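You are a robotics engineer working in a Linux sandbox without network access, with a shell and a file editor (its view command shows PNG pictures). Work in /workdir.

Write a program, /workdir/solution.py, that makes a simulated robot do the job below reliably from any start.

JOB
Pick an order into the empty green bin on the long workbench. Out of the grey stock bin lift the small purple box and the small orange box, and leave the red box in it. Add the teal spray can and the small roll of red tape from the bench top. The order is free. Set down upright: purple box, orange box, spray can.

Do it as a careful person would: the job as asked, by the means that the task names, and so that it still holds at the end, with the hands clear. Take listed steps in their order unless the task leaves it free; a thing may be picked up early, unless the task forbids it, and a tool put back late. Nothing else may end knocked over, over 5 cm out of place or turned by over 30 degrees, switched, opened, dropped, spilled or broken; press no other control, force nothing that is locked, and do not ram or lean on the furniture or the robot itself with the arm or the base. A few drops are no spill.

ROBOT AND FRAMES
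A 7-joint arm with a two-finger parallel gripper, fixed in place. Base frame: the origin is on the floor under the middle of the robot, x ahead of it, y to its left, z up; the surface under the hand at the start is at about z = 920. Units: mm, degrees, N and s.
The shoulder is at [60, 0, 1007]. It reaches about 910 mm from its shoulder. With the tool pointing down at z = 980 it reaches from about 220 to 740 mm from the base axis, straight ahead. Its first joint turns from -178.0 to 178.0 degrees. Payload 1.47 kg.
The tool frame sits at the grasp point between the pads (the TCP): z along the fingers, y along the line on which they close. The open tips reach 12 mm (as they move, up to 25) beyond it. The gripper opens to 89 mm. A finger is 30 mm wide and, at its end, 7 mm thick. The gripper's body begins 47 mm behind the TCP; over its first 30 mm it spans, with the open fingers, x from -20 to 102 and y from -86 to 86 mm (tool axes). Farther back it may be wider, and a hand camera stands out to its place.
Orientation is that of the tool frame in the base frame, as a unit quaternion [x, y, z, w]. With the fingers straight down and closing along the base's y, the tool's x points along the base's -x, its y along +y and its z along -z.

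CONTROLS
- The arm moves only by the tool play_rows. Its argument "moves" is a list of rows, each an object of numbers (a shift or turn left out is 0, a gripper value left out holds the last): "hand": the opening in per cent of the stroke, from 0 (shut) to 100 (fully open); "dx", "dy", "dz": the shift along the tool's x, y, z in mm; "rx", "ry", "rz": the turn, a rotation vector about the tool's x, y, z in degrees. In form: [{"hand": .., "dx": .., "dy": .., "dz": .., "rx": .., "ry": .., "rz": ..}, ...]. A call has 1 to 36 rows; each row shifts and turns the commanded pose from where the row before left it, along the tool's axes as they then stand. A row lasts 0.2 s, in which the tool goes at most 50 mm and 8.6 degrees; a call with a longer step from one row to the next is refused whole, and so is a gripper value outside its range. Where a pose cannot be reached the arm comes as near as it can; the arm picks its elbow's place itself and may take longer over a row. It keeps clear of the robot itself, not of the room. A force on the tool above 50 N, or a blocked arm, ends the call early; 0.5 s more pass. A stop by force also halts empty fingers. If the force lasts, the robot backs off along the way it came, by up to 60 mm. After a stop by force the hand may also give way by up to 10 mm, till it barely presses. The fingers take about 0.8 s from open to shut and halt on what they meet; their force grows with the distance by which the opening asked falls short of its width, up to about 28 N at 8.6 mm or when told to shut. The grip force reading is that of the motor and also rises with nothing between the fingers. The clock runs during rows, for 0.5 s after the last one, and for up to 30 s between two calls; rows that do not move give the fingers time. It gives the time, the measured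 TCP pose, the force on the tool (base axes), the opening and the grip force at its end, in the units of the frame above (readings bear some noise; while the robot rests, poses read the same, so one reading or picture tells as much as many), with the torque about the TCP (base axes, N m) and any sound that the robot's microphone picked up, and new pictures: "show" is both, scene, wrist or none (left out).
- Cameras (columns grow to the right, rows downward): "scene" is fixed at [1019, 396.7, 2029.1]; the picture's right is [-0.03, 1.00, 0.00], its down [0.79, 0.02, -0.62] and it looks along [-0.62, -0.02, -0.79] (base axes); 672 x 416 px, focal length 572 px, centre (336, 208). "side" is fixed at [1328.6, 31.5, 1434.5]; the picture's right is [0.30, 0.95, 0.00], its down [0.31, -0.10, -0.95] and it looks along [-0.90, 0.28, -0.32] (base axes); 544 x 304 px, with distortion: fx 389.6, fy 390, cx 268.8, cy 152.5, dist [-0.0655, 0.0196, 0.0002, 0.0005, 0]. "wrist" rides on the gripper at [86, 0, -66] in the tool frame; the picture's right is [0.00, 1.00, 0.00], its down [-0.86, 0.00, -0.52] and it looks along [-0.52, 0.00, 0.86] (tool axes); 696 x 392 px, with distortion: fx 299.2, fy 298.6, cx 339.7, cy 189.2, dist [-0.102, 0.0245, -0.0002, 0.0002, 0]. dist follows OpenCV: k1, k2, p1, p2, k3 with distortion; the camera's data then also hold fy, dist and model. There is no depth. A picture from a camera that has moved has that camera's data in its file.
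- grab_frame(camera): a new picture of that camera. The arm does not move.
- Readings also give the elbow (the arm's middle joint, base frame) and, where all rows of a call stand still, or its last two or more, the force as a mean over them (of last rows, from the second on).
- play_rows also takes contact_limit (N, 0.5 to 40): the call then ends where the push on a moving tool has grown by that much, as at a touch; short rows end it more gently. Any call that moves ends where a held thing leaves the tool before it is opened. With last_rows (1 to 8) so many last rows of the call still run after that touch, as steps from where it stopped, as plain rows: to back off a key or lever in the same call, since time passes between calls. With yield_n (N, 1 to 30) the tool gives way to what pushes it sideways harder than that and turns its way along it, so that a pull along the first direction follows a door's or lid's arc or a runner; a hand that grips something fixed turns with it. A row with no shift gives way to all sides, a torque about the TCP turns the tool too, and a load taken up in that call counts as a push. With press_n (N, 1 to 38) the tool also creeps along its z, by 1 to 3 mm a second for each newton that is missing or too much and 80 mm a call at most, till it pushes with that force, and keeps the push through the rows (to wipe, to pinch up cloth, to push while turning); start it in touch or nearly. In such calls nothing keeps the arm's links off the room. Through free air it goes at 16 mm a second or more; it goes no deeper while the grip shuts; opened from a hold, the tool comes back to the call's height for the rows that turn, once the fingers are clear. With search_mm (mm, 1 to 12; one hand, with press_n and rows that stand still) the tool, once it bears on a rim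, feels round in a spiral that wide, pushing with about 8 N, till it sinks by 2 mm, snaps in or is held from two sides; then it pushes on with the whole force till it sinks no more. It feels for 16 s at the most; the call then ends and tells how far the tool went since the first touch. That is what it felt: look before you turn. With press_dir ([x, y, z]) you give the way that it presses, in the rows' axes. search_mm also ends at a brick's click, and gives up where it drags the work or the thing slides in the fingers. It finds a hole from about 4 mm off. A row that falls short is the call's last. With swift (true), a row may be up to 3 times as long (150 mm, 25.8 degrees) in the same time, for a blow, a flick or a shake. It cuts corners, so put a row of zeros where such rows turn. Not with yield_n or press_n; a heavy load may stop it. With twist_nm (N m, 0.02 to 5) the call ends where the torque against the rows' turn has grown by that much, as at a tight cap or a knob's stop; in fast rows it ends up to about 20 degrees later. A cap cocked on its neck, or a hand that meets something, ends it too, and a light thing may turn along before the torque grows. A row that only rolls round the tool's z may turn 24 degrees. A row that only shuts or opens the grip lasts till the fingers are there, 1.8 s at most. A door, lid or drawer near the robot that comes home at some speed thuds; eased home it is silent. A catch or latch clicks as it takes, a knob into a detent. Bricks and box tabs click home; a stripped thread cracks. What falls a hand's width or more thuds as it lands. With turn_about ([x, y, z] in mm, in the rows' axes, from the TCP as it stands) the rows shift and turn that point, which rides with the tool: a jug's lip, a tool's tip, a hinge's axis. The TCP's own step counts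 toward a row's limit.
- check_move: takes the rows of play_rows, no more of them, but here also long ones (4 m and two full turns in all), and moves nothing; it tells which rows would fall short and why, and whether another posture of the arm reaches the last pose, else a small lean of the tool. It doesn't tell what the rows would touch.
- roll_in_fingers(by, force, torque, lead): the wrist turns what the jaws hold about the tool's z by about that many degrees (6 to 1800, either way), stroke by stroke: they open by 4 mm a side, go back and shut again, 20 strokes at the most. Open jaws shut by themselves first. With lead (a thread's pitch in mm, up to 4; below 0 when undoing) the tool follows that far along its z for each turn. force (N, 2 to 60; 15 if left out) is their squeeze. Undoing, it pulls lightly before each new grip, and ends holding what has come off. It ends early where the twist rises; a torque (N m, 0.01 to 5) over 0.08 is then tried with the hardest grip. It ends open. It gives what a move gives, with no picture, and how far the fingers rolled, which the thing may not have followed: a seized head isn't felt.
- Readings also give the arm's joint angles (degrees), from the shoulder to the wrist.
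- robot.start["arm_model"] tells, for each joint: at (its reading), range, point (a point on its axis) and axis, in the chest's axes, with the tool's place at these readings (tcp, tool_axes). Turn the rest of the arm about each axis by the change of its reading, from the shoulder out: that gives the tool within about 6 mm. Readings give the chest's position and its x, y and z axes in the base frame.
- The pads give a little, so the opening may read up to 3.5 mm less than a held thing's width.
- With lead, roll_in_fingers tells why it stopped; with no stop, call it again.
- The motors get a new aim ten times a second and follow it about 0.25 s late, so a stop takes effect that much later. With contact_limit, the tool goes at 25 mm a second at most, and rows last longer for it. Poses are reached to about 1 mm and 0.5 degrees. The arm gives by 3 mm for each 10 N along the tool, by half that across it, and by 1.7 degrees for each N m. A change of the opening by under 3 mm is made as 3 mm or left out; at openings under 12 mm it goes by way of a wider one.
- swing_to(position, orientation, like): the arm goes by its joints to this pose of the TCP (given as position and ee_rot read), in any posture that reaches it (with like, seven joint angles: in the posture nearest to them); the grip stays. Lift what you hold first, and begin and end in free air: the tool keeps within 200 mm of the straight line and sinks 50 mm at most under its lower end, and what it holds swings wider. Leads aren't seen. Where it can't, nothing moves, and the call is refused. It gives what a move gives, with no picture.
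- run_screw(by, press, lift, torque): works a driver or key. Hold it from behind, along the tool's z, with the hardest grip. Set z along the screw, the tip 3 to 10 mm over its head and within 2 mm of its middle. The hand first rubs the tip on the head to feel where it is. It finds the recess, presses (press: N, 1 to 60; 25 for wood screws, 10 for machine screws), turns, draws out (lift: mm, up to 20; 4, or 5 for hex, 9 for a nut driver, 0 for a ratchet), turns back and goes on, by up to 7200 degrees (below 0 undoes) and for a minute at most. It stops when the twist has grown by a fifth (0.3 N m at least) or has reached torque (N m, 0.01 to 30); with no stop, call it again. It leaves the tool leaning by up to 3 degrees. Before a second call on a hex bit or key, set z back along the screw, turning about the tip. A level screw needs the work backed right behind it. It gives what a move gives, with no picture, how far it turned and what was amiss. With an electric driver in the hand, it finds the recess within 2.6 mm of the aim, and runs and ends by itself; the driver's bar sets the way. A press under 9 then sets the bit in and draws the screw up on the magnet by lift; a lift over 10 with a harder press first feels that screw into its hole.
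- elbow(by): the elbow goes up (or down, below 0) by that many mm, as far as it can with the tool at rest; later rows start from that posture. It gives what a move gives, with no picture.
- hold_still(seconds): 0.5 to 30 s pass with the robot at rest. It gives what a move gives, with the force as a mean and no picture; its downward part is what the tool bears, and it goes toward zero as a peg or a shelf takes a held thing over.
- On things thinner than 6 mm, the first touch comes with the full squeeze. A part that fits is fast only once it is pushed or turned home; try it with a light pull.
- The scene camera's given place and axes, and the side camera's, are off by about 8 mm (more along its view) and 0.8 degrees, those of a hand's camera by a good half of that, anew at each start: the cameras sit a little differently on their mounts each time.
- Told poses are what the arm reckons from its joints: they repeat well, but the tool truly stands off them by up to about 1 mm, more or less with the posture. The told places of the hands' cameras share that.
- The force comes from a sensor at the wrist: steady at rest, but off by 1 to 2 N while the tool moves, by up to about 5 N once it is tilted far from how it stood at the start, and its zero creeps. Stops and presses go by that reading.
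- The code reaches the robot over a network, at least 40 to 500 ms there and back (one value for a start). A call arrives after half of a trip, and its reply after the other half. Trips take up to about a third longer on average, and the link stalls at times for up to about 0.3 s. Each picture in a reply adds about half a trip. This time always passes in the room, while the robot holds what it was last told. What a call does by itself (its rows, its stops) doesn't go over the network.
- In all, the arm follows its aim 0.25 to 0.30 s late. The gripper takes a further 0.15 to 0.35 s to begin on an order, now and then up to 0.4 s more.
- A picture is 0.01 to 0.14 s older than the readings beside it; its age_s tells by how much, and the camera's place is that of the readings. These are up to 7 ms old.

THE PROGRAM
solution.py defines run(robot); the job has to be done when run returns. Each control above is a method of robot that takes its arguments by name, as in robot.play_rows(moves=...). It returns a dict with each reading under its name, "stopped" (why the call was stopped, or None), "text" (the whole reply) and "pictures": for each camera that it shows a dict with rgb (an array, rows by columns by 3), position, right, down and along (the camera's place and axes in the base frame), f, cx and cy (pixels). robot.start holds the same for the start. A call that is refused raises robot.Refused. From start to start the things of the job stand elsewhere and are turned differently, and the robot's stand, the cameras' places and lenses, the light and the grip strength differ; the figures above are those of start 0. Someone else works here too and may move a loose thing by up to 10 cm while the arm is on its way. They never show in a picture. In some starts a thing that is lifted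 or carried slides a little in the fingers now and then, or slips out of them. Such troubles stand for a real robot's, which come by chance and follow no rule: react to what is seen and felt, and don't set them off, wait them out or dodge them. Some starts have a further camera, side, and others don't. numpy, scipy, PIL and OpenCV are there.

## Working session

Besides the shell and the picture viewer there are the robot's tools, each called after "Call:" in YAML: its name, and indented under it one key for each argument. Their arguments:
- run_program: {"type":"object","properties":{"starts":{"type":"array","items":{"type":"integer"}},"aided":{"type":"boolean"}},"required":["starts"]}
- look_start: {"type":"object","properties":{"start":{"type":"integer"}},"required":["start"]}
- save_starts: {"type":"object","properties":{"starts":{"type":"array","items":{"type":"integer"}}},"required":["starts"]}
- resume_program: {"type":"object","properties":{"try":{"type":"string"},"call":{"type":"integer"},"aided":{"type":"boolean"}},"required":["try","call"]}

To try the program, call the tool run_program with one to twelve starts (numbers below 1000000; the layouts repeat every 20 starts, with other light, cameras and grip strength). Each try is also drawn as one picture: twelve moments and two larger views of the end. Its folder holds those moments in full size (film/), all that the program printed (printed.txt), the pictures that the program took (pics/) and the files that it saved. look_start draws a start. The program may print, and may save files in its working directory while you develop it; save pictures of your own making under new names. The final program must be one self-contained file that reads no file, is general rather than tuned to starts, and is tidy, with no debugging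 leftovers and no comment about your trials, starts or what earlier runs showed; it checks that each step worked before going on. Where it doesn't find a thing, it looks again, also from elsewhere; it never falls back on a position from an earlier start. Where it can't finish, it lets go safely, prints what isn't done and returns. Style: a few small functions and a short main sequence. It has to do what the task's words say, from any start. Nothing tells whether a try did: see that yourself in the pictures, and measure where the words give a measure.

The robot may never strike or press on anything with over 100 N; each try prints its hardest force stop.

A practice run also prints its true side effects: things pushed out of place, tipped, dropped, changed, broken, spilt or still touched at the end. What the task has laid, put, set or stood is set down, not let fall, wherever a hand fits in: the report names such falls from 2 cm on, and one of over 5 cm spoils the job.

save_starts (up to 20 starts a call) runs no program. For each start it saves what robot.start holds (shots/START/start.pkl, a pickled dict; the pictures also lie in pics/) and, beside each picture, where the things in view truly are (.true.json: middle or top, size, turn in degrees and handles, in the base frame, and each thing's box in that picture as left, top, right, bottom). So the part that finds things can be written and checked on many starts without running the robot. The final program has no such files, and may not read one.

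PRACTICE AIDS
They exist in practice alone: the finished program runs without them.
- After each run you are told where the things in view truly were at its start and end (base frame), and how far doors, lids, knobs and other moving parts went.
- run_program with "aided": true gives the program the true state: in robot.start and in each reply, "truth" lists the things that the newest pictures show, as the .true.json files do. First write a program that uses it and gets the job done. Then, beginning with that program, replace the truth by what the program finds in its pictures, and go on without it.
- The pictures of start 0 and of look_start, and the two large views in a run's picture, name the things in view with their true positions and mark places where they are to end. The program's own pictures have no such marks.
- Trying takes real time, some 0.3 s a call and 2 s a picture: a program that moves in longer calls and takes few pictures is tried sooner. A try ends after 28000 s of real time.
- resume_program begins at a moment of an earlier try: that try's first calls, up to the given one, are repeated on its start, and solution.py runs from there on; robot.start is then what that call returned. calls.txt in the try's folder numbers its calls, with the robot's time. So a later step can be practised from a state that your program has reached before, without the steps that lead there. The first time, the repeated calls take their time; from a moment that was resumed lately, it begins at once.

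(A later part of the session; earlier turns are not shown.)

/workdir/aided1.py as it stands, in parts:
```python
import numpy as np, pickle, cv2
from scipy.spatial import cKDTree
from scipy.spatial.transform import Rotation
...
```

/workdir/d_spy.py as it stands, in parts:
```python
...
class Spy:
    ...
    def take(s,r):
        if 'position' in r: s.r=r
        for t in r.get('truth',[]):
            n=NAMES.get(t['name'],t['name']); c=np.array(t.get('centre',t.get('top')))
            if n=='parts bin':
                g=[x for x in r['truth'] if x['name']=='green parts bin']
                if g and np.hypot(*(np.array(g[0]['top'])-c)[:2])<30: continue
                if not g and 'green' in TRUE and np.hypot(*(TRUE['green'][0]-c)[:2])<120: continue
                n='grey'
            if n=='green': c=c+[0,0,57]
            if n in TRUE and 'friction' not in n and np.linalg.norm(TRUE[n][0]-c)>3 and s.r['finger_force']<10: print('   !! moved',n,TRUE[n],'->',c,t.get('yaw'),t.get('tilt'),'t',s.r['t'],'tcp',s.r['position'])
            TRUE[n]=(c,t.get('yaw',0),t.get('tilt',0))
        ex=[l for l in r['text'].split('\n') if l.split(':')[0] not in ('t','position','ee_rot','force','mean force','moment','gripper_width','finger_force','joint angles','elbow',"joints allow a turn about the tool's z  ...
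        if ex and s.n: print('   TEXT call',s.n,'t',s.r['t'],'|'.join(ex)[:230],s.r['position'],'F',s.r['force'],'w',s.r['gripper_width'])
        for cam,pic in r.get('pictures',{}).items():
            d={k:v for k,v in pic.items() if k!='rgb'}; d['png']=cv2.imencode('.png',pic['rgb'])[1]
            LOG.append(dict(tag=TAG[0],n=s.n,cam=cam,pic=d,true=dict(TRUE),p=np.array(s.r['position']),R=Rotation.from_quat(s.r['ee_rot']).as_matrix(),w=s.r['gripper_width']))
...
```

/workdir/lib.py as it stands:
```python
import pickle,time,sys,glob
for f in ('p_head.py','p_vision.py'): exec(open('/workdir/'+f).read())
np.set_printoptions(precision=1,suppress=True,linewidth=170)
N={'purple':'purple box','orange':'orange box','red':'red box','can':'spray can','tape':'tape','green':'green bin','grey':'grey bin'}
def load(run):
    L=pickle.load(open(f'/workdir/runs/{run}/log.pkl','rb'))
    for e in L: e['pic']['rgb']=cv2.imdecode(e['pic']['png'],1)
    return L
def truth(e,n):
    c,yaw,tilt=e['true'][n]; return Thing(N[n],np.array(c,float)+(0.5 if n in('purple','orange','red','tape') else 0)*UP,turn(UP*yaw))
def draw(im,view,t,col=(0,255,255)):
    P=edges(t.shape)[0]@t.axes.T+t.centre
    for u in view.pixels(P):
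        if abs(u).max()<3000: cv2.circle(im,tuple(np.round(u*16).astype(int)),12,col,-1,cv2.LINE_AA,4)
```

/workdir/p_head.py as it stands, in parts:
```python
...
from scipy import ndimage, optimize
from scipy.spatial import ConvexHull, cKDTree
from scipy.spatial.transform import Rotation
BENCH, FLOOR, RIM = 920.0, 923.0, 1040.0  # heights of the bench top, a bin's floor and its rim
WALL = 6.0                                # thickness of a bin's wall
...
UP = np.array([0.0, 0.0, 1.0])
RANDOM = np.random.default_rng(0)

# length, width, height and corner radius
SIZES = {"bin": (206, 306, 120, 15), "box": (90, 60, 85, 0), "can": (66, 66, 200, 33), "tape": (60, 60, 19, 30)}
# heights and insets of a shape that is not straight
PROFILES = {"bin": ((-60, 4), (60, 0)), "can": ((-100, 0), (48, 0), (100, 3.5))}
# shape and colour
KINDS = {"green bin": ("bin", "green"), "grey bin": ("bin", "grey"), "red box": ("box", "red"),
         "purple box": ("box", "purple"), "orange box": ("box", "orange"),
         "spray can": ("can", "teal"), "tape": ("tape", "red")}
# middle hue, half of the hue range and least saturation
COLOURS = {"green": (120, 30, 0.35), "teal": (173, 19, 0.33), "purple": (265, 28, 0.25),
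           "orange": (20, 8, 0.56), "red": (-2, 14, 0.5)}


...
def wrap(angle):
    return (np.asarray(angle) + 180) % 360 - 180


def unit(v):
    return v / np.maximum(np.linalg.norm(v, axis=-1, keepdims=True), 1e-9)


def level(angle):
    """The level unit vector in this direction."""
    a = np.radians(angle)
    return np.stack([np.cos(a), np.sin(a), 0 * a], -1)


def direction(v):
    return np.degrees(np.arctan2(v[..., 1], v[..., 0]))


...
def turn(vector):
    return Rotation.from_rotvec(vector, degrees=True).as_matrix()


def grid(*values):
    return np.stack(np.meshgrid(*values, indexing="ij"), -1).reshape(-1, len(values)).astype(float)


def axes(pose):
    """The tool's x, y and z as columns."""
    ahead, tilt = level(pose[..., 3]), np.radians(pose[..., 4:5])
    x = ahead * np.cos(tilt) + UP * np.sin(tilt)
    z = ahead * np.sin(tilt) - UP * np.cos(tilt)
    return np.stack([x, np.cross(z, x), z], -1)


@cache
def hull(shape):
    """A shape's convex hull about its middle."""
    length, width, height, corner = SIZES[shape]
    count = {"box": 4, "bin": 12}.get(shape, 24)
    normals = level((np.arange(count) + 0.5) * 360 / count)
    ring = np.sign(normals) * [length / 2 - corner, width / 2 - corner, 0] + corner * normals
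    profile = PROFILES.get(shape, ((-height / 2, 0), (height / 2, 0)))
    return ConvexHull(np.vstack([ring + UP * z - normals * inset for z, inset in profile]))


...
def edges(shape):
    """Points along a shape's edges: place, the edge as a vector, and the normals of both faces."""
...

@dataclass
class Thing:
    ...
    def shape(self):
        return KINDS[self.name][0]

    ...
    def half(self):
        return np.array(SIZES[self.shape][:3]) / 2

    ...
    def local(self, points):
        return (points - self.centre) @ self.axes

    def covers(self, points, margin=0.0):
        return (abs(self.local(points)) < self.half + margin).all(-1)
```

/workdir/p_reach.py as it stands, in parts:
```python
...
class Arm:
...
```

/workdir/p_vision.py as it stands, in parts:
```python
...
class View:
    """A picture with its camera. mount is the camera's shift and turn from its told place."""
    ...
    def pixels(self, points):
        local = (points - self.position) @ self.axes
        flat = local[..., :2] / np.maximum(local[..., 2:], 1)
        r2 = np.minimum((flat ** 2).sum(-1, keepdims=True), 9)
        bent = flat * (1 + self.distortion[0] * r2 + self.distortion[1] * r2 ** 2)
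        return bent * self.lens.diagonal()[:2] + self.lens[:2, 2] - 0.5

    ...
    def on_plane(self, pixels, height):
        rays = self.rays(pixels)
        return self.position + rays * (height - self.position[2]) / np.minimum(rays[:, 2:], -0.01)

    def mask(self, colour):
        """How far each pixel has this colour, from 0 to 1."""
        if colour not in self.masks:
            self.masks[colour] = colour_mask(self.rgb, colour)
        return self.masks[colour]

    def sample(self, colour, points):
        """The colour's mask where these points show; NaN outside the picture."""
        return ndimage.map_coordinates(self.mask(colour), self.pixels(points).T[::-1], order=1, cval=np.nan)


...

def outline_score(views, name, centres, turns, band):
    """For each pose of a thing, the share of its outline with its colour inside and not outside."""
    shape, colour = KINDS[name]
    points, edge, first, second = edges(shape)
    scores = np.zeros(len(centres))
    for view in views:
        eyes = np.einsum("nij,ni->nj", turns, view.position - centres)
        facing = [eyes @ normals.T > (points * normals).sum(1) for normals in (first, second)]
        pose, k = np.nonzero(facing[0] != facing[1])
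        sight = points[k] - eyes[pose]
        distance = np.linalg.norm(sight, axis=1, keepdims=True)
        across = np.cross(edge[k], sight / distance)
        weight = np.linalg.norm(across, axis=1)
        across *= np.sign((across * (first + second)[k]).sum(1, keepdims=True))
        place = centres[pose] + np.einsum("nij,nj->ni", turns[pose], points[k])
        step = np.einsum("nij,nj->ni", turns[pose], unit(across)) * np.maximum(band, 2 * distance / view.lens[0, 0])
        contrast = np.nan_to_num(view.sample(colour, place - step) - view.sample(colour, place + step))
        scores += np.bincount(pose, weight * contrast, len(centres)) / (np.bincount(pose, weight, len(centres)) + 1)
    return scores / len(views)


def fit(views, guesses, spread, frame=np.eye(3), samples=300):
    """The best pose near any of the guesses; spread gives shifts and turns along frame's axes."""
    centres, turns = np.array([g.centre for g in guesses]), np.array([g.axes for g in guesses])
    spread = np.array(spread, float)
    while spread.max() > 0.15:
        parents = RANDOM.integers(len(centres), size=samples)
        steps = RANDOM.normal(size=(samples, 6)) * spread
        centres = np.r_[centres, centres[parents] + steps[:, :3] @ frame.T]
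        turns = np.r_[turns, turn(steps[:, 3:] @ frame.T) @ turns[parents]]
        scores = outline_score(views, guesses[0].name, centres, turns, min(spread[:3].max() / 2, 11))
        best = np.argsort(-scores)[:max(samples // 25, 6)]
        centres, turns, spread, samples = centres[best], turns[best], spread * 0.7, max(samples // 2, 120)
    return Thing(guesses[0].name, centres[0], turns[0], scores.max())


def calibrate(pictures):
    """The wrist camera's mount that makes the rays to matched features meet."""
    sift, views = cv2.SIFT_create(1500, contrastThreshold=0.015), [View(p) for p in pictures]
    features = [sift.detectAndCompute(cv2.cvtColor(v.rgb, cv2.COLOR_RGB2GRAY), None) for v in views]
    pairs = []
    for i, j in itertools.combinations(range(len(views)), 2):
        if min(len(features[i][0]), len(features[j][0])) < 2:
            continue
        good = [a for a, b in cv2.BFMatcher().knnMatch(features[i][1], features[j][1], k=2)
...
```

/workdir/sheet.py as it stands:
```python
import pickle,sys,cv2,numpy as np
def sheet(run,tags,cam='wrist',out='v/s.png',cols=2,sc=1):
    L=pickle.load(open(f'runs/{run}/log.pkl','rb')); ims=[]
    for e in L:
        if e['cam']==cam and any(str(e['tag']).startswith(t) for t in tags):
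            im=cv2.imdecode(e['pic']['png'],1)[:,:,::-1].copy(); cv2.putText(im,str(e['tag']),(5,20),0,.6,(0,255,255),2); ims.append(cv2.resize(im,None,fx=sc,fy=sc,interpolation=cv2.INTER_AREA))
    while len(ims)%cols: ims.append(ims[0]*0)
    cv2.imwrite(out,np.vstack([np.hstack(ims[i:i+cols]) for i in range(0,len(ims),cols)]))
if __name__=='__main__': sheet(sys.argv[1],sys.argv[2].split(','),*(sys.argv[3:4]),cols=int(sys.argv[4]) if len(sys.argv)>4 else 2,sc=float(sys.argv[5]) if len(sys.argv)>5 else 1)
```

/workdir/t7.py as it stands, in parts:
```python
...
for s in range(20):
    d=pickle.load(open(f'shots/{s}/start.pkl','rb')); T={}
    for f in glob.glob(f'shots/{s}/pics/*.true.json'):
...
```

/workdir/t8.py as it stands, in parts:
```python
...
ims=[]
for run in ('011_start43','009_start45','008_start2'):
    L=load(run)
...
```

```bash
cd /workdir && cat runs/012_start40/out.txt | cut -c1-700
```

```text
 t0 tw0 r260: b30:1390/1637r b50:1390/1637r b70:1390/1637r b85:1390/1637r b100:1250/1497B b115:1100/1347B b130:1100/1347B!
   would fall short: row 26, 27, 28, 29, 30, 31, 32 (row 26: the arm would meet the robot's body; short by 6.0 mm and 0.0 degrees; no clear posture reaches the last pose from here)
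 t0 tw0 r340: b30:1360/1607r b50:1360/1607r b70:1360/1607r b85:1360/1607r b100:1330/1577B b115:1220/1467B b130:1100/1347B!
 t0 tw0 r420: b30:1320/1567r b50:1320/1567r b70:1320/1567r b85:1320/1567r b100:1320/1567r b115:1220/1467B b130:1100/1347B!
 t0 tw0 r500: b30:1260/1507r b50:1260/1507r b70:1260/1507r b85:1260/1507r b100:1260/1507r b115:1100/1347B b130:1100/1347B!
 t0 tw0 r580: b30:1180/1427r b50:1180/1427r b70:1180/1427r b85:1180/1427r b100:1180/1427r b115:1100/1347B b130:1100/1347B!
 t31 tw0 r260: b30:ok b50:ok b70:ok b85:ok b100:1260/1433B b115:1100/1273B b130:1100/1273B!
 t31 tw0 r340: b30:ok b50:ok b70:ok b85:ok b100:1280/1453B b115:1240/1413B b130:1100/1273B!
 t31 tw0 r420: b30:ok b50:ok b70:ok b85:ok b100:1340/1513B b115:1250/1423B b130:1100/1273B!
 t31 tw0 r500: b30:ok b50:ok b70:ok b85:ok b100:ok b115:1280/1453B b130:1100/1273B!
 t31 tw0 r580: b30:1360/1533r b50:1360/1533r b70:1360/1533r b85:1360/1533r b100:1360/1533r b115:1250/1423B b130:1100/1273B!
 t55 tw0 r260: b30:ok b50:ok b70:ok b85:ok b100:1380/1459B b115:1100/1179B b130:1100/1179B!
 t55 tw0 r340: b30:ok b50:ok b70:ok b85:ok b100:1340/1419B b115:1100/1179B b130:1100/1179B!
 t55 tw0 r420: b30:ok b50:ok b70:ok b85:ok b100:1350/1429B b115:1310/1389B b130:1100/1179B!
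 t55 tw0 r500: b30:ok b50:ok b70:ok b85:ok b100:ok b115:1320/1399B b130:1100/1179B!
 t55 tw0 r580: b30:ok b50:ok b70:ok b85:ok b100:ok b115:1380/1459B b130:1100/1179B!
 t31 tw60 r260: b30:ok b50:ok b70:ok b85:ok b100:ok b115:1350/1539B b130:1100/1289B
 t31 tw60 r340: b30:ok b50:ok b70:ok b85:ok b100:ok b115:ok b130:1100/1289B
 t31 tw60 r420: b30:ok b50:ok b70:ok b85:ok b100:ok b115:ok b130:1280/1469B
 t31 tw60 r500: b30:1350/1539r b50:1350/1539r b70:1350/1539r b85:1350/1539r b100:1350/1539r b115:1350/1539r b130:1250/1439B
 t31 tw60 r580: b30:1280/1469r b50:1280/1469r b70:1280/1469r b85:1280/1469r b100:1290/1479r b115:1290/1479r b130:1100/1289B
 t31 tw-60 r260: b30:ok b50:1330/1519B b70:1270/1459B b85:1240/1429B b100:1100/1289B b115:1100/1289B! b130:1100/1289B!
 t31 tw-60 r340: b30:ok b50:ok b70:ok b85:1270/1459B b100:1100/1289B b115:1100/1289B! b130:1100/1289B!
 t31 tw-60 r420: b30:ok b50:ok b70:ok b85:1310/1499B b100:1260/1449B b115:1100/1289B! b130:1100/1289B!
 t31 tw-60 r500: b30:1350/1539r b50:1350/1539r b70:1350/1539r b85:1350/1539r b100:1350/1539r b115:1100/1289B! b130:1100/1289B!
 t31 tw-60 r580: b30:1280/1469r b50:1280/1469r b70:1280/1469r b85:1280/1469r b100:1280/1469B b115:1100/1289B! b130:1100/1289B!
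cpu 1
```

```bash
cd /workdir; cat > d_collect2.py <<'E'

def run(robot):
    arm=Arm(robot)
    for k,(p,h,t) in enumerate((((420,230,1300),178,95),((400,300,1330),188,100),((450,120,1300),160,90),((330,400,1250),200,95))):
        TAG[0]=f'mast{k}'
        pose=np.r_[p,h,t]
        try:
            arm.reply=robot.swing_to(position=list(map(float,p)),orientation=list(Rotation.from_matrix(axes(pose)).as_quat()))
            arm.reply=robot.play_rows(moves=[{'dx':0.}],show='wrist')
        except robot.Refused as e: print('refused',str(e)[:100])
E
python3 - <<'E'
s=open('/workdir/d_collect2.py').read()
s=s.replace("(((420,230,1300),178,95),((400,300,1330),188,100),((450,120,1300),160,90),((330,400,1250),200,95))","(((330,100,1400),150,120),((330,-100,1400),130,120),((250,-250,1400),110,125),((400,0,1450),160,110))")
open('/workdir/d_collect2.py','w').write(s)
E
cat p_head.py p_vision.py p_reach.py d_collect2.py d_spy.py > solution.py
```

```text
(no output)
```

Call:
run_program:
  starts: [45]
  aided: true

```text
start 45: the program ran to its end; ended at 2 s after 4 calls; force stops 0; side effects: none; picture: runs/013_start45/film.png
truly, at the start (base frame, mm): rivets box middle [420.0, 230.0, 965.0], turned 180.0 degrees; green parts bin top [371.0, -269.0, 923.0], turned -179.0 degrees; wall anchors box middle [420.0, 370.0, 965.0], turned 180.0 degrees; starting fluid spray can middle [640.0, -55.0, 1020.0], turned -141.0 degrees; electrical tape roll middle [282.0, 83.0, 929.0], turned -138.0 degrees; parts bin middle [460.0, 300.0, 980.0], turned 180.0 degrees; roofing nails box middle [510.0, 300.0, 965.0], turned 180.0 degrees
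truly, at the end (base frame, mm): rivets box middle [420.0, 230.0, 965.0], turned 180.0 degrees; green parts bin top [371.0, -269.0, 923.0], turned -179.0 degrees; wall anchors box middle [420.0, 370.0, 965.0], turned 180.0 degrees; starting fluid spray can middle [640.0, -55.0, 1020.0], turned -141.0 degrees; electrical tape roll middle [282.0, 83.0, 929.0], turned -138.0 degrees; parts bin middle [460.0, 300.0, 980.0], turned 180.0 degrees; roofing nails box middle [510.0, 300.0, 965.0], turned 180.0 degrees
refused it found no way there; nothing moved
refused it found no way there; nothing moved
refused it found no way there; nothing moved
refused it found no way there; nothing moved
```

```bash
cd /workdir && cat runs/013_start45/out.txt | cut -c1-300; python3 sheet.py 013_start45 mast wrist 2 1
```

```text
refused it found no way there; nothing moved
refused it found no way there; nothing moved
refused it found no way there; nothing moved
refused it found no way there; nothing moved
cpu 0Traceback (most recent call last):
  File "/workdir/sheet.py", line 9, in <module>
    if __name__=='__main__': sheet(sys.argv[1],sys.argv[2].split(','),*(sys.argv[3:4]),cols=int(sys.argv[4]) if len(sys.argv)>4 else 2,sc=float(sys.argv[5]) if len(sys.argv)>5 else 1)
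                             ~~~~~^^^^^^^^^^^^^^^^^^^^^^^^^^^^^^^^^^^^^^^^^^^^^^^^^^^^^^^^^^^^^^^^^^^^^^^^^^^^^^^^^^^^^^^^^^^^^^^^^^^^^^^^^^^^^^^^^^^^^^^^^^^^^^^^^^^^^^^^^^^^^^^^^^^^^
  File "/workdir/sheet.py", line 8, in sheet
    cv2.imwrite(out,np.vstack([np.hstack(ims[i:i+cols]) for i in range(0,len(ims),cols)]))
                    ~~~~~~~~~^^^^^^^^^^^^^^^^^^^^^^^^^^^^^^^^^^^^^^^^^^^^^^^^^^^^^^^^^^^^
    return _nx.concatenate(arrs, 0, dtype=dtype, casting=casting)
           ~~~~~~~~~~~~~~~^^^^^^^^^^^^^^^^^^^^^^^^^^^^^^^^^^^^^^^
ValueError: need at least one array to concatenate
```

View /workdir/v/s.png

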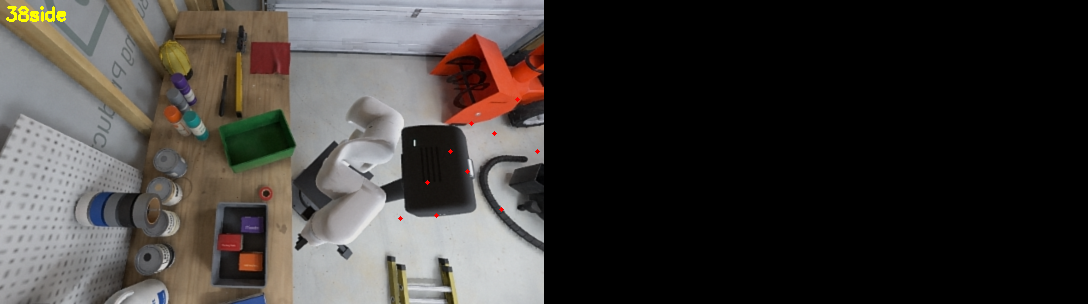

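```bash
cd /workdir && cat > t9.py <<'E'
from lib import *
d=pickle.load(open('shots/38/start.pkl','rb')); v=View(d['pictures']['side'])
for z in (1550,1600,1650): print(z,v.on_plane(np.array([(402,126),(465,124),(474,212),(406,216.)]),z)[:,:2].round().tolist())
ims=[]
for s in range(60):
    d=pickle.load(open(f'shots/{s}/start.pkl','rb'))
    for cam in ('scene','side'):
        v=View(d['pictures'][cam]); p=np.array([-40,200,1540.]); u=v.pixels(p); h,w=v.rgb.shape[:2]
        if (p-v.position)@v.axes[:,2]>200 and 10<u[0]<w-10 and 5<u[1]<h-5 and s!=38:
            im=cv2.resize(v.rgb,None,fx=1.2,fy=1.2); print(s,cam,v.position,u)
            for z in (1500,1600):
                R=np.array([[-150,100,z],[0,100,z],[0,260,z],[-150,260,z]],float); q=(v.pixels(R)*1.2).astype(np.int32); cv2.polylines(im,[q],True,(255,0,0) if z==1500 else (0,255,0),1)
            q=(v.pixels(np.array([[-88,168,900],[-88,168,1500.]]))*1.2).astype(np.int32); cv2.polylines(im,[q],False,(0,255,255),1)
            cv2.putText(im,f'{s}{cam}',(5,20),0,.6,(255,255,0),2); ims.append(cv2.resize(im,(652,364)))
while len(ims)%2 or not ims: ims.append(np.zeros((364,652,3),np.uint8))
cv2.imwrite('v/s.png',np.vstack([np.hstack(ims[i:i+2]) for i in range(0,min(len(ims),6),2)])[...,::-1])
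E
python3 t9.py
```

```text
1550 [[21.0, 171.0], [-71.0, 69.0], [-171.0, 217.0], [-85.0, 312.0]]
1600 [[27.0, 213.0], [-52.0, 124.0], [-140.0, 253.0], [-65.0, 336.0]]
1650 [[33.0, 255.0], [-34.0, 178.0], [-109.0, 289.0], [-45.0, 360.0]]
8 scene [-123.6  756.8 1785.4] [649.2  43. ]
12 side [-1150.1   915.   1612.5] [349.9  36. ]
20 scene [-254.8  578.5 1796.9] [626.9  67.2]
23 side [-1049.8  1134.2  1712.9] [367.8  37.5]
26 scene [ 365.9  545.1 2015.3] [541.2  11.3]
27 side [ 227.3  529.5 1964. ] [513.1 124.5]
29 side [1494.6 -380.5 1735.1] [230.1  15.3]
35 side [-1089.    610.6  1717.2] [342.7  52.8]
37 side [ 138.1  536.6 1931.9] [529.2 121.7]
39 side [ 140.9  571.1 1926.4] [459.9 104.9]
45 side [-215.3  957.1 1599.4] [429.3   5.1]
46 side [1406.1 -763.2 1617.1] [159.4  18.7]
48 scene [ -45.   787.3 1817.5] [654.9  33.8]
58 side [ 232.4  520.6 1962.5] [521.7 130.6]
```

View /workdir/v/s.png

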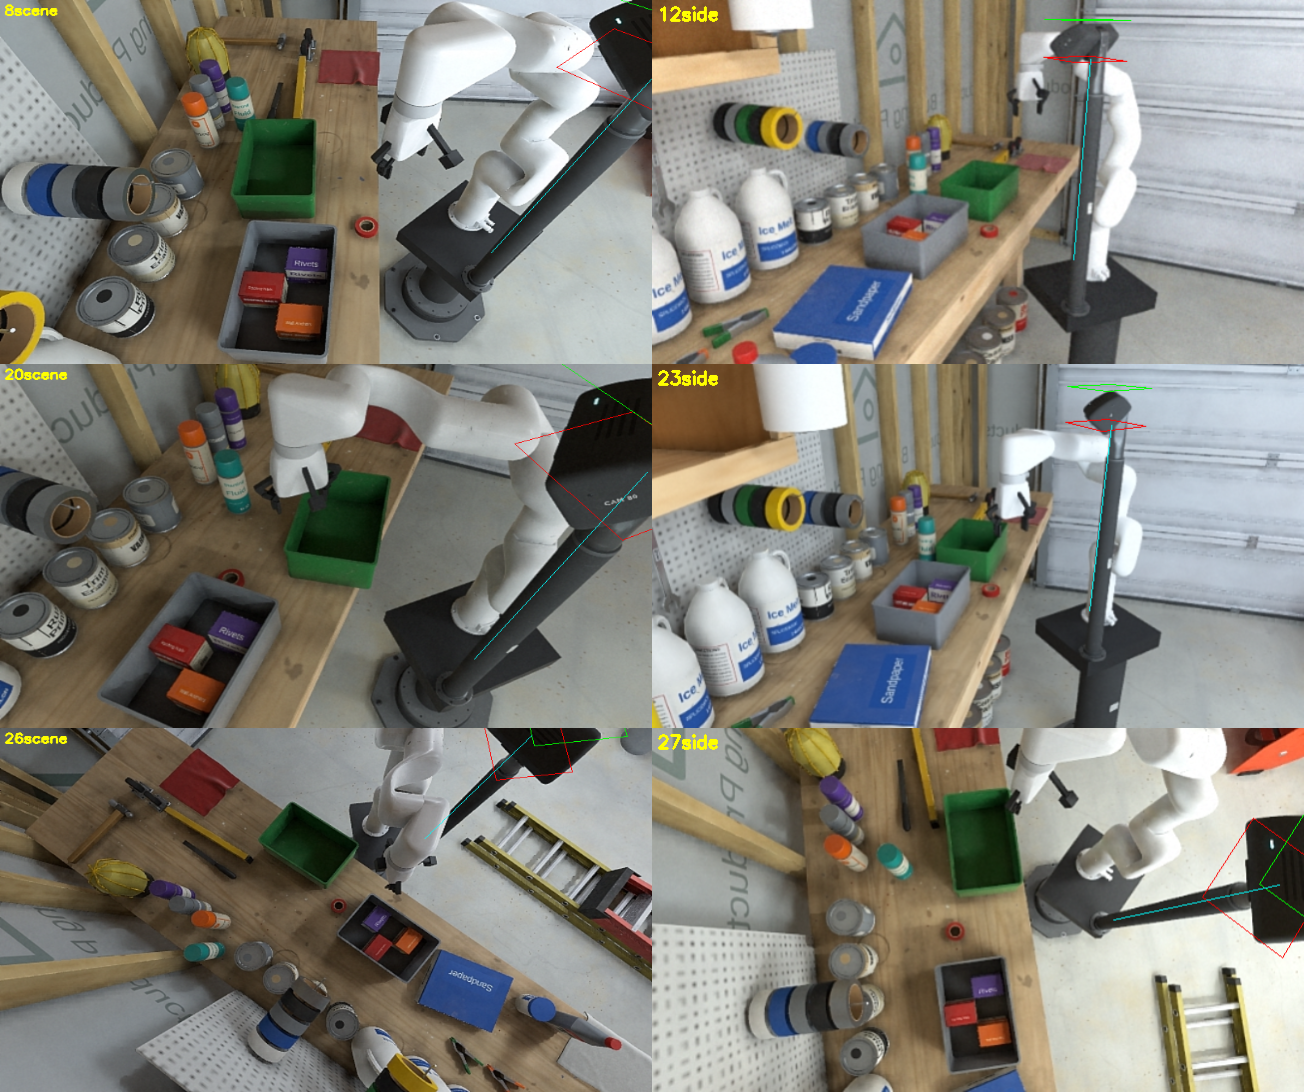

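```bash
cd /workdir; cat > t10.py <<'E'
from lib import *
import os
RUNS=sorted(glob.glob('runs/0[01][8901]_start*')); RUNS=[r[5:] for r in RUNS if r[5:8] in('008','009','010','011') and not r.endswith('43')]
if __name__=='__main__':
    M={}
    for run in RUNS:
        L=load(run); W={e['tag']:e for e in L if e['cam']=='wrist'}
        t0=time.time(); a=calibrate([W[k]['pic'] for k in ('start','green0','mid','stock0')]); t1=time.time()
        b=calibrate([W[k]['pic'] for k in ('start','green0','green2','mid','stock0','stock2','tape0','can0') if k in W])
        M[run]=(a,b); print(run,a.round(2),(a-b).round(2),round(t1-t0,1))
    pickle.dump(M,open('mounts2.pkl','wb'))
E
python3 t10.py; cat > t11.py <<'E'
from t10 import *
M=pickle.load(open('mounts2.pkl','rb')); row=[]
for run in ['008_start6','010_start55','009_start45','011_start59','011_start48','011_start54']:
    e=[e for e in load(run) if e['tag']=='can0'][0]
    v=View(e['pic'],M[run][1]); t=truth(e,'can'); nrm=unit((v.position-t.centre)*[1,1,0]); r=np.cross(UP,nrm)
    g=grid(np.linspace(120,-120,720),np.linspace(-36,36,216)); P=t.centre+g[:,:1]*UP+g[:,1:]*r+nrm*np.sqrt(np.maximum(33**2-g[:,1:]**2,0))
    px=v.pixels(P).reshape(720,216,2).astype(np.float32); im=cv2.remap(v.rgb,px[...,0],px[...,1],cv2.INTER_CUBIC)
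    for z in range(-100,101,20): cv2.line(im,(0,360-3*z),(12,360-3*z),(255,0,0),1); cv2.putText(im,str(z),(14,364-3*z),0,.35,(255,0,0))
    row.append(im)
cv2.imwrite('v/s.png',np.hstack(row)[...,::-1])
E
python3 t11.py
```

```text
008_start2 [-0.8 -2.3  3.4 -0.4 -0.   0.1] [-0.1  0.4 -0.4  0.   0.   0. ] 0.5
008_start6 [-1.1 -0.9  0.4 -0.1 -0.3  0.1] [-0.1 -0.   0.3 -0.   0.  -0. ] 0.4
009_start41 [ 6.6  1.   7.   0.   0.  -0.2] [ 0.1  0.   1.   0.1  0.  -0. ] 0.4
009_start45 [-1.8 -0.8  2.2  0.1  0.  -0. ] [ 0.1  0.1  1.1  0.  -0.  -0. ] 0.3
009_start49 [ 6.5  0.9  4.7  0.1 -0.1 -0.1] [-0.2  0.2 -0.1  0.   0.   0. ] 0.4
010_start51 [-0.2  2.4  0.  -0.1  0.3  0. ] [-0.2  1.   0.7  0.1  0.1  0. ] 0.4
010_start52 [ 1.3 -1.9  8.2 -0.2  0.6  0.1] [ 0.7 -0.2  0.6  0.1 -0.   0.1] 0.4
010_start53 [-1.  -2.8 -8.1 -0.2 -0.1 -0.7] [-0.2  0.2  0.3  0.   0.   0. ] 0.3
010_start55 [ 0.6 -2.4 -6.7 -0.2 -0.1 -0.2] [-0.3 -0.  -0.6 -0.   0.  -0. ] 0.4
010_start57 [-5.4 -0.4  3.4  0.1  0.  -0.3] [-1.5  0.2 -0.3  0.   0.1  0.1] 0.4
011_start40 [ 0.2 -2.6  6.5 -0.1 -0.2 -0.2] [ 0.1 -0.2  0.5 -0.   0.  -0. ] 0.3
011_start44 [-1.3 -0.5  1.5  0.   0.   0.1] [-0.9 -0.9  0.6 -0.1  0.1 -0. ] 0.3
011_start47 [-2.  -0.3 -7.   0.1  0.1  0.1] [ 0.3 -0.1  0.2  0.  -0.   0. ] 0.4
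011_start48 [ 1.6 -1.4  3.7 -0.4  0.2  0.7] [-0.   0.   0.8  0.   0.   0.1] 0.4
011_start50 [ 0.4 -0.5 -2.2  0.5 -0.3  0.1] [0.4 0.4 1.3 0.1 0.  0. ] 0.4
011_start54 [-0.7  1.8 -4.4  0.   0.2 -0. ] [-0.2  0.4  0.5  0.   0.1 -0. ] 0.4
011_start56 [ 3.1  0.8 -4.  -0.6 -0.1 -0.2] [ 1.8 -1.5  1.3 -0.2 -0.1  0. ] 0.4
011_start58 [ 6.1  3.8  4.1 -0.1 -0.4  0.2] [-0.1 -0.3  0.9  0.  -0.   0.1] 0.4
011_start59 [ 3.6  2.6 -0.4  0.1  0.  -0.1] [-0.1 -0.1  1.1  0.   0.1 -0.1] 0.3
```

View /workdir/v/s.png

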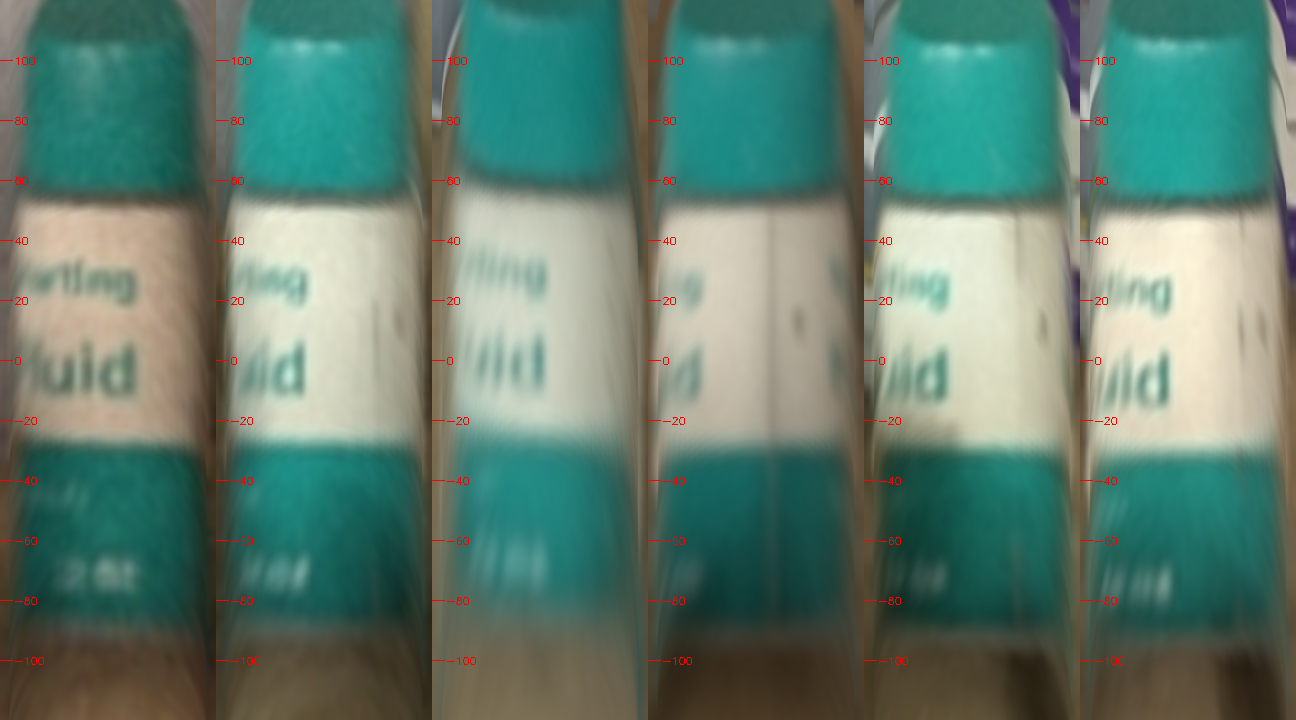

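```bash
cd /workdir && cp p_head.py old_head.py && cp p_vision.py old_vision.py && python3 - <<'E'
s=open('p_head.py').read()
a=s.index('# length, width'); b=s.index('# middle hue')
s=s[:a]+'''# length, width, height and corner radius
SIZES = {"bin": (206, 306, 120, 15), "box": (90, 60, 85, 0), "can": (66, 66, 200, 33), "tape": (60, 60, 19, 30)}
# Shape, colour, the heights and insets of the rings that it is drawn from, and from the bottom up
# which bands between them have that colour (X: all round, w: on the wide sides, .: nowhere).
KINDS = {"green bin": ("bin", "green", (-60, 60), (4, 0), "XXX"),
         "grey bin": ("bin", "grey", (-60, 60), (4, 0), "XXX"),
         "red box": ("box", "red", (-42.5, -15, 37, 42.5), 0, "X.wXX"),
         "purple box": ("box", "purple", (-42.5, -25, 37, 42.5), 0, "Xw.XX"),
         "orange box": ("box", "orange", (-42.5, -15, 37, 42.5), 0, "X.wXX"),
         "spray can": ("can", "teal", (-100, -92, -30, 55, 100), (0, 0, 0, 1, 3), "..X.XX"),
         "tape": ("tape", "red", (-9.5, -9.5, 9.5, 9.5), (11, 0, 0, 11), ".XXX.")}
'''+s[b:]
a=s.index('@cache\ndef hull'); b=s.index('@dataclass')
s=s[:a]+'''@cache
def rings(name):
    """A thing's surface about its middle, as rings of points from the bottom up."""
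    shape, _, heights, insets, _ = KINDS[name]
    length, width, _, corner = SIZES[shape]
    count = {"box": 4, "bin": 12}.get(shape, 24)
    outward = level((np.arange(count) + 0.5) * 360 / count)
    ring = np.sign(outward) * [length / 2 - corner, width / 2 - corner, 0] + corner * outward
    stack = np.array([ring + UP * z - outward * inset for z, inset in np.broadcast(heights, insets)])
    return np.r_[stack[:1] * UP, stack, stack[-1:] * UP]


@cache
def borders(name):
    """Points where a thing's colour may end in a picture.

    Each has its place, its piece of the border, its face's normal, and the normal of the
    face beyond the border if that has the colour too.
    """
    here, beside = rings(name), np.roll(rings(name), -1, axis=1)
    corners = np.stack([here[:-1], beside[:-1], beside[1:], here[1:]], 2)
    normals = unit(np.cross(corners[:, :, 2] - corners[:, :, 0], corners[:, :, 3] - corners[:, :, 1]))
    paint = np.array(list(KINDS[name][4]))[:, None]
    normals *= ((paint == "X") | (paint == "w") & (abs(normals[..., 1]) > 0.9))[..., None]
    samples = []
    for (band, side), (k, (up, on)) in itertools.product(np.argwhere(normals.any(-1)),
                                                         enumerate(((-1, 0), (0, 1), (1, 0), (0, -1)))):
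        start, end = corners[band, side, [k, (k + 1) % 4]]
        count = int(np.ceil(np.linalg.norm(end - start) / (22 if "bin" in name else 12)))
        beyond = normals[(band + up) % len(normals), (side + on) % normals.shape[1]]
        if beyond @ normals[band, side] < 0.9999:
            samples += [(start + (end - start) * (i + 0.5) / count, (end - start) / count, normals[band, side], beyond)
                        for i in range(count)]
    return np.array(samples).transpose(1, 0, 2)


'''+s[b:]
s=s.replace("from scipy.spatial import ConvexHull, cKDTree","from scipy.spatial import cKDTree")
open('p_head.py','w').write(s)
s=open('p_vision.py').read()
a=s.index('def outline_score'); b=s.index('def fit(')
s=s[:a]+'''def outline_score(views, name, centres, turns, band):
    """For each pose of a thing, the share of its borders with its colour inside and not outside."""
    points, piece, face, beyond = borders(name)
    colour, found, expected = KINDS[name][1], 0, 0
    for view in views:
        eyes = np.einsum("nij,ni->nj", turns, view.position - centres)
        facing = [eyes @ normals.T > (points * normals).sum(1) for normals in (face, beyond)]
        pose, k = np.nonzero(facing[0] & ~facing[1])
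        sight = points[k] - eyes[pose]
        distance = np.linalg.norm(sight, axis=1, keepdims=True)
        outward = np.cross(sight / distance, piece[k])
        place = centres[pose] + np.einsum("nij,nj->ni", turns[pose], points[k])
        step = np.einsum("nij,nj->ni", turns[pose], unit(outward)) * np.maximum(band, 2 * distance / view.lens[0, 0])
        contrast = view.sample(colour, place - step) - view.sample(colour, place + step)
        weight = np.linalg.norm(outward, axis=1) * np.where(np.isnan(contrast), 0.3, 1)
        found += np.bincount(pose, weight * np.nan_to_num(contrast), len(centres))
        expected += np.bincount(pose, weight, len(centres)) + 20
    return found / expected


'''+s[b:]
open('p_vision.py','w').write(s)
s=open('lib.py').read()
s=s.replace("P=edges(t.shape)[0]@t.axes.T+t.centre\n","p,_,f,b=borders(t.name); eye=t.local(view.position); P=p[(f@eye>(p*f).sum(1))&~(b@eye>(p*b).sum(1))]@t.axes.T+t.centre\n").replace("('p_head.py','p_vision.py')","('p_head.py','p_vision.py','p_reach.py')")
open('lib.py','w').write(s)
E
cat > t12.py <<'E'
from t10 import *
M=pickle.load(open('mounts2.pkl','rb')); M1=pickle.load(open('mounts.pkl','rb')); D=[]
for run in RUNS:
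    if run=='008_start2': continue
    for e in load(run):
        if e['tag']=='can0' and e['cam']=='wrist': D.append((View(e['pic'],M[run][1]),truth(e,'can'),'far'))
for run in M1:
    for e in load(run):
        if e['tag'] in('pre_can','near_can') and e['cam']=='wrist': D.append((View(e['pic'],M1[run]),truth(e,'can'),e['tag']))
def sc(x,band=1.5):
    KINDS['spray can']=("can","teal",(-100,x[0],x[1],x[2],x[3]),(x[4],x[4],x[4],x[5],x[6]),"..X.XX"); rings.cache_clear(); borders.cache_clear()
    return np.mean([outline_score([v],'spray can',(t.centre+t.axes@[x[7],x[8],0])[None],t.axes[None],band)[0] for v,t,_ in D])
x=np.array([-92,-30,55,100,0,1,3,0,0.]); best=sc(x,3)
for band,step in ((3,2),(2,1),(1.5,.5)):
    best=sc(x,band)
    for it in range(3):
        for i in range(9):
            for s in (step,-step):
                while True:
                    y=x.copy(); y[i]+=s; v=sc(y,band)
                    if v>best: x,best=y,v
                    else: break
    print(x,best)
sc(x)
for v,t,tag in D:
    f=fit([v],[t],[4,4,0,0,0,0]); print(tag,(f.centre-t.centre)[:2],t.local(f.centre)[:2],round(f.score,2))
E
python3 t12.py
```

```text
[-84. -32.  57.  98.   0.   1.   5.   0.   0.] 0.651212806852567
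[-87. -36.  55.  99.   2.   2.   5.   0.   1.] 0.6551462542033406
[-87.5 -36.5  53.   98.    2.    3.    4.5   0.5   0.5] 0.6623285260836212
far [2.4 0.2] [0.  2.4] 0.74
far [0.7 0.8] [0.9 0.4] 0.44
far [ 0.2 -0.6] [0.2 0.6] 0.71
far [0.5 0.7] [-0.1  0.9] 0.66
far [0.2 1.6] [0.  1.6] 0.74
far [-1.6  1.2] [-1.4  1.4] 0.75
far [-1.8  1.2] [ 2.1 -0.4] 0.68
far [1.4 1. ] [ 1.5 -0.9] 0.75
far [1.6 0.8] [-1.8 -0.3] 0.7
far [ 0.  -0.4] [-0.4 -0. ] 0.75
far [-1.3  1.6] [ 2.1 -0.1] 0.74
far [-1.2  1.9] [0.8 2.1] 0.72
far [-0.4 -0.6] [-0.7  0.1] 0.74
far [ 1.1 -0.2] [1.1 0.3] 0.74
far [-2.  -0.3] [ 1.2 -1.6] 0.74
far [-3.5 -0.1] [-2.1  2.8] 0.64
far [-0.5  0.4] [0.6 0.1] 0.76
far [-0.5 -0.2] [-0.5  0.2] 0.72
pre_can [-0.6  1.3] [-0.   1.4] 0.57
near_can [-0.1  1.7] [0.6 1.6] 0.47
pre_can [0.1 0. ] [ 0.1 -0.1] 0.66
near_can [0.8 0.6] [ 1.  -0.4] 0.74
pre_can [ 1.2 -0.2] [1.  0.7] 0.7
near_can [1.3 0.1] [1.  0.9] 0.59
```

```bash
cd /workdir && python3 - <<'E'
s=open('p_head.py').read()
s=s.replace('(-100, -92, -30, 55, 100), (0, 0, 0, 1, 3)','(-100, -88, -35, 54, 99), (0, 1.5, 1.5, 2.5, 4.5)')
s=s.replace('''    def covers(self, points, margin=0.0):
        return (abs(self.local(points)) < self.half + margin).all(-1)
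''','''    def holds(self, points):
        """Whether the points lie over or under it."""
        return (abs(self.local(points)) < self.half)[..., :2].all(-1)

    def distance(self, points):
        """How far the points are from it, or from its walls if it is a bin."""
        corner = SIZES[self.shape][3]
        x, y, z = np.moveaxis(abs(self.local(points)) - self.half + [corner, corner, 0], -1, 0)
        side = outside(x, y) - corner
        return outside(abs(side + WALL / 2) - WALL / 2 if self.shape == "bin" else side, z)
''')
s=s.replace('''def grid(*values):''','''def outside(a, b):
    """The distance from a corner, given the distances from its two sides."""
    return np.hypot(np.maximum(a, 0), np.maximum(b, 0)) + np.minimum(np.maximum(a, b), 0)


def grid(*values):''')
s=s.replace('''@cache
def rings(name):''','''def rests(name):
    """The ways a thing can rest: upright, on its end, on its side and upside down."""
    return turn([[0, 0, 0], [0, 90, 0], [90, 0, 0], [180, 0, 0]])[:{"bin": 1, "box": 4}.get(KINDS[name][0], 2)]


@cache
def rings(name):''')
open('p_head.py','w').write(s)
s=open('p_vision.py').read()
a=s.index('def fit('); b=s.index('def calibrate')
s=s[:a]+'''def fit(views, guess, spread, frame=np.eye(3), others=None):
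    """The best pose near the guess, or near the others; spread gives shifts and turns along frame's axes."""
    centres, turns = others or (guess.centre[None], guess.axes[None])
    spread = np.array(spread, float)
    while spread.max() > 0.2:
        parents, steps = RANDOM.integers(len(centres), size=120), RANDOM.normal(size=(120, 6)) * spread
        centres = np.r_[centres, centres[parents] + steps[:, :3] @ frame.T]
        turns = np.r_[turns, turn(steps[:, 3:] @ frame.T) @ turns[parents]]
        scores = outline_score(views, guess.name, centres, turns, min(spread[:3].max() * 0.7, guess.half[1] / 4))
        best = np.argsort(-scores)[:8]
        centres, turns, spread = centres[best], turns[best], spread * 0.7
    return Thing(guess.name, centres[0], turns[0], scores.max())


def blobs(view, name):
    """The middles of the largest patches of a thing's colour."""
    _, _, stats, middles = cv2.connectedComponentsWithStats((view.mask(KINDS[name][1]) > 0.5).astype(np.uint8))
    return [middles[k] for k in np.argsort(-stats[1:, 4])[:5] + 1 if stats[k, 4] > 40]


def match(view, name, pixel, rest):
    """The best pose in which a thing, resting like this, covers this pixel."""
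    guess = Thing(name, np.zeros(3), rest)
    turns = turn(UP * RANDOM.uniform(0, 360, (1200, 1))) @ rest
    inside = np.einsum("nij,nj->ni", turns, RANDOM.uniform(-1, 1, (1200, 3)) * np.minimum(guess.half, 85))
    centres = view.on_plane(pixel, BENCH + abs(rest[2]) @ guess.half + inside[:, 2:]) - inside
    return fit([view], guess, [12, 12, 0, 0, 0, 8], others=(centres, turns))


def find(views, name, ways):
    """The best match for a thing anywhere in the first view, in any of these ways to rest."""
    found = [match(views[0], name, pixel, rest) for pixel in blobs(views[0], name) for rest in ways]
    found = [fit(views, thing, [4, 4, 0, 0, 0, 2]) for thing in found if thing.score > 0.15]
    return max(found, key=lambda thing: thing.score, default=None)


'''+s[b:]
open('p_vision.py','w').write(s)
E
cat > t13.py <<'E'
from t10 import *
from multiprocessing import Pool
M=pickle.load(open('mounts2.pkl','rb'))
def job(run):
    L=load(run); out=[]
    for e in L:
        if e['tag'] not in('start','green0','mid','stock0','tape0','can0') or (e['cam']!='wrist' and e['tag']!='start'): continue
        v=View(e['pic'],M[run][0] if e['cam']=='wrist' else np.zeros(6))
        for n in ('green','purple','orange','red','tape','can'):
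            if n not in L[-1]['true']: continue
            T=truth(L[-1],n); t0=time.process_time(); f=find([v],N[n],rests(N[n])[:2 if n=='can' else 1]); dt=time.process_time()-t0
            if f is None: out.append((run,e['cam'],e['tag'],n,0,999,0,dt,None)); continue
            out.append((run,e['cam'],e['tag'],n,f.score,np.linalg.norm((f.centre-T.centre)[:2]),abs(wrap(2*(direction(f.axes[:,0])-direction(T.axes[:,0]))))/2,dt,f))
    return out
if __name__=='__main__':
    with Pool() as p: R=sum(p.map(job,RUNS),[])
    pickle.dump(R,open('t13.pkl','wb'))
    for n in ('green','purple','orange','red','tape','can'):
        for cam in ('wrist','scene','side'):
            r=[x for x in R if x[3]==n and x[1]==cam]; lim=15 if cam=='wrist' else 45
            g=np.array([x[4] for x in r if x[5]<lim]); b=np.sort([x[4] for x in r if x[5]>=lim])[::-1]
            print(n,cam,'good',len(g),np.percentile(g,[0,10,50,90]).round(2).tolist(),'bad',len(b),b[:6].round(2).tolist(),'t',np.mean([x[7] for x in r]).round(2))
    for n,tag in (('green','green0'),('purple','stock0'),('orange','stock0'),('red','stock0'),('tape','tape0'),('can','can0')):
        r=[x for x in R if x[3]==n and x[2]==tag]; print(n,'err',np.sort([x[5] for x in r]).round(1).tolist(),'ang',np.max([x[6] for x in r]).round(1),'minscore',min(x[4] for x in r).round(2))
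E
nproc; export OMP_NUM_THREADS=1 OPENBLAS_NUM_THREADS=1; time python3 t13.py
```

```text
2
green wrist good 103 [0.42, 0.48, 0.67, 0.86] bad 11 [0.64, 0.5, 0.47, 0.45, 0.42, 0.4] t 0.14
green scene good 18 [0.43, 0.43, 0.63, 0.78] bad 1 [0.4] t 0.12
green side good 19 [0.46, 0.53, 0.65, 0.88] bad 0 [] t 0.16
purple wrist good 68 [0.38, 0.45, 0.6, 0.75] bad 46 [0.67, 0.62, 0.61, 0.58, 0.56, 0.56] t 0.15
purple scene good 11 [0.28, 0.32, 0.41, 0.64] bad 8 [0.64, 0.62, 0.6, 0.56, 0.55, 0.52] t 0.19
purple side good 6 [0.28, 0.28, 0.43, 0.67] bad 13 [0.75, 0.6, 0.58, 0.54, 0.54, 0.53] t 0.14
orange wrist good 68 [0.36, 0.58, 0.71, 0.83] bad 46 [0.61, 0.6, 0.6, 0.56, 0.54, 0.54] t 0.16
orange scene good 14 [0.64, 0.64, 0.68, 0.8] bad 5 [0.59, 0.59, 0.54, 0.53, 0.52] t 0.2
orange side good 5 [0.7, 0.71, 0.72, 0.8] bad 14 [0.73, 0.72, 0.72, 0.67, 0.67, 0.66] t 0.15
red wrist good 77 [0.37, 0.56, 0.78, 0.84] bad 37 [0.64, 0.54, 0.52, 0.51, 0.5, 0.49] t 0.14
red scene good 19 [0.48, 0.52, 0.66, 0.81] bad 0 [] t 0.24
red side good 15 [0.53, 0.57, 0.63, 0.75] bad 4 [0.62, 0.56, 0.5, 0.45] t 0.18
tape wrist good 84 [0.33, 0.68, 0.86, 0.89] bad 30 [0.43, 0.42, 0.42, 0.39, 0.36, 0.36] t 0.2
tape scene good 17 [0.55, 0.57, 0.85, 0.87] bad 2 [0.35, 0.28] t 0.33
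tape side good 16 [0.45, 0.55, 0.76, 0.86] bad 3 [0.37, 0.33, 0.31] t 0.27
can wrist good 96 [0.15, 0.39, 0.68, 0.78] bad 18 [0.47, 0.37, 0.3, 0.26, 0.23, 0.0] t 0.32
can scene good 19 [0.46, 0.52, 0.72, 0.76] bad 0 [] t 0.39
can side good 18 [0.23, 0.4, 0.63, 0.78] bad 1 [0.43] t 0.32
green err [0.3, 1.0, 1.1, 1.1, 1.2, 1.3, 1.5, 1.7, 1.8, 1.9, 2.0, 2.0, 2.1, 2.3, 2.4, 2.5, 2.6, 2.7, 4.2] ang 0.6 minscore 0.81
purple err [0.7, 0.8, 1.5, 1.8, 2.0, 2.0, 2.1, 2.1, 2.2, 2.2, 2.2, 2.5, 2.5, 2.6, 2.6, 2.6, 2.8, 3.8, 22.2] ang 89.4 minscore 0.36
orange err [0.5, 1.0, 1.7, 1.7, 1.8, 1.9, 2.0, 2.1, 2.4, 2.6, 3.0, 3.0, 3.2, 3.3, 3.7, 3.8, 4.0, 4.1, 4.8] ang 1.0 minscore 0.56
red err [0.6, 1.1, 1.2, 1.2, 1.2, 1.3, 1.3, 1.5, 1.7, 1.8, 1.8, 1.8, 1.9, 2.0, 2.1, 2.2, 2.2, 2.3, 2.4] ang 1.2 minscore 0.75
tape err [0.5, 0.7, 0.7, 1.1, 1.1, 1.2, 1.3, 1.4, 1.7, 1.8, 1.8, 2.0, 2.0, 2.1, 2.1, 2.2, 2.3, 2.5, 4.0] ang 87.4 minscore 0.85
can err [0.5, 0.6, 0.7, 0.9, 1.1, 1.3, 1.3, 1.4, 1.5, 1.5, 1.7, 1.7, 1.8, 1.9, 1.9, 2.3, 2.5, 3.0, 3.3] ang 88.7 minscore 0.43
real	1m35.141s
user	2m55.339s
sys	0m5.520s
```

```bash
cd /workdir && cat > t14.py <<'E'
from t10 import *
M=pickle.load(open('mounts2.pkl','rb')); R=pickle.load(open('t13.pkl','rb')); C={}
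def tile(x,true=False):
    run,cam,tag,n=x[:4]
    if run not in C: C[run]=load(run)
    e=[e for e in C[run] if e['tag']==tag and e['cam']==cam][0]; v=View(e['pic'],M[run][0] if cam=='wrist' else np.zeros(6)); t=truth(C[run][-1],n) if true else x[8]
    c=v.pixels(t.centre); A=np.array([[1.6,0,110-1.6*c[0]],[0,1.6,110-1.6*c[1]]])
    im=v.rgb.copy(); draw(im,v,t); m=np.dstack([v.mask(KINDS[t.name][1])*255]*3).astype(np.uint8)
    im=np.vstack([cv2.warpAffine(i,A,(220,220)) for i in (im,m)]); cv2.putText(im,f'{run[-2:]} {tag} {x[4]:.2f}',(3,15),0,.5,(255,255,0),1); return im
a=sorted([x for x in R if x[3]=='purple' and x[2]=='stock0'],key=lambda x:x[4])[:6]
b=sorted([x for x in R if x[3]=='purple' and x[1]=='wrist' and x[5]>15],key=lambda x:-x[4])[:3]+sorted([x for x in R if x[3]=='orange' and x[1]=='wrist' and x[5]>15],key=lambda x:-x[4])[:2]+sorted([x for x in R if x[3]=='green' and x[1]=='wrist' and x[5]>15],key=lambda x:-x[4])[:1]
cv2.imwrite('v/s.png',np.vstack([np.hstack([tile(x,True) for x in a]),np.hstack([tile(x) for x in b])])[...,::-1])
E
python3 t14.py
```

```text
(no output)
```

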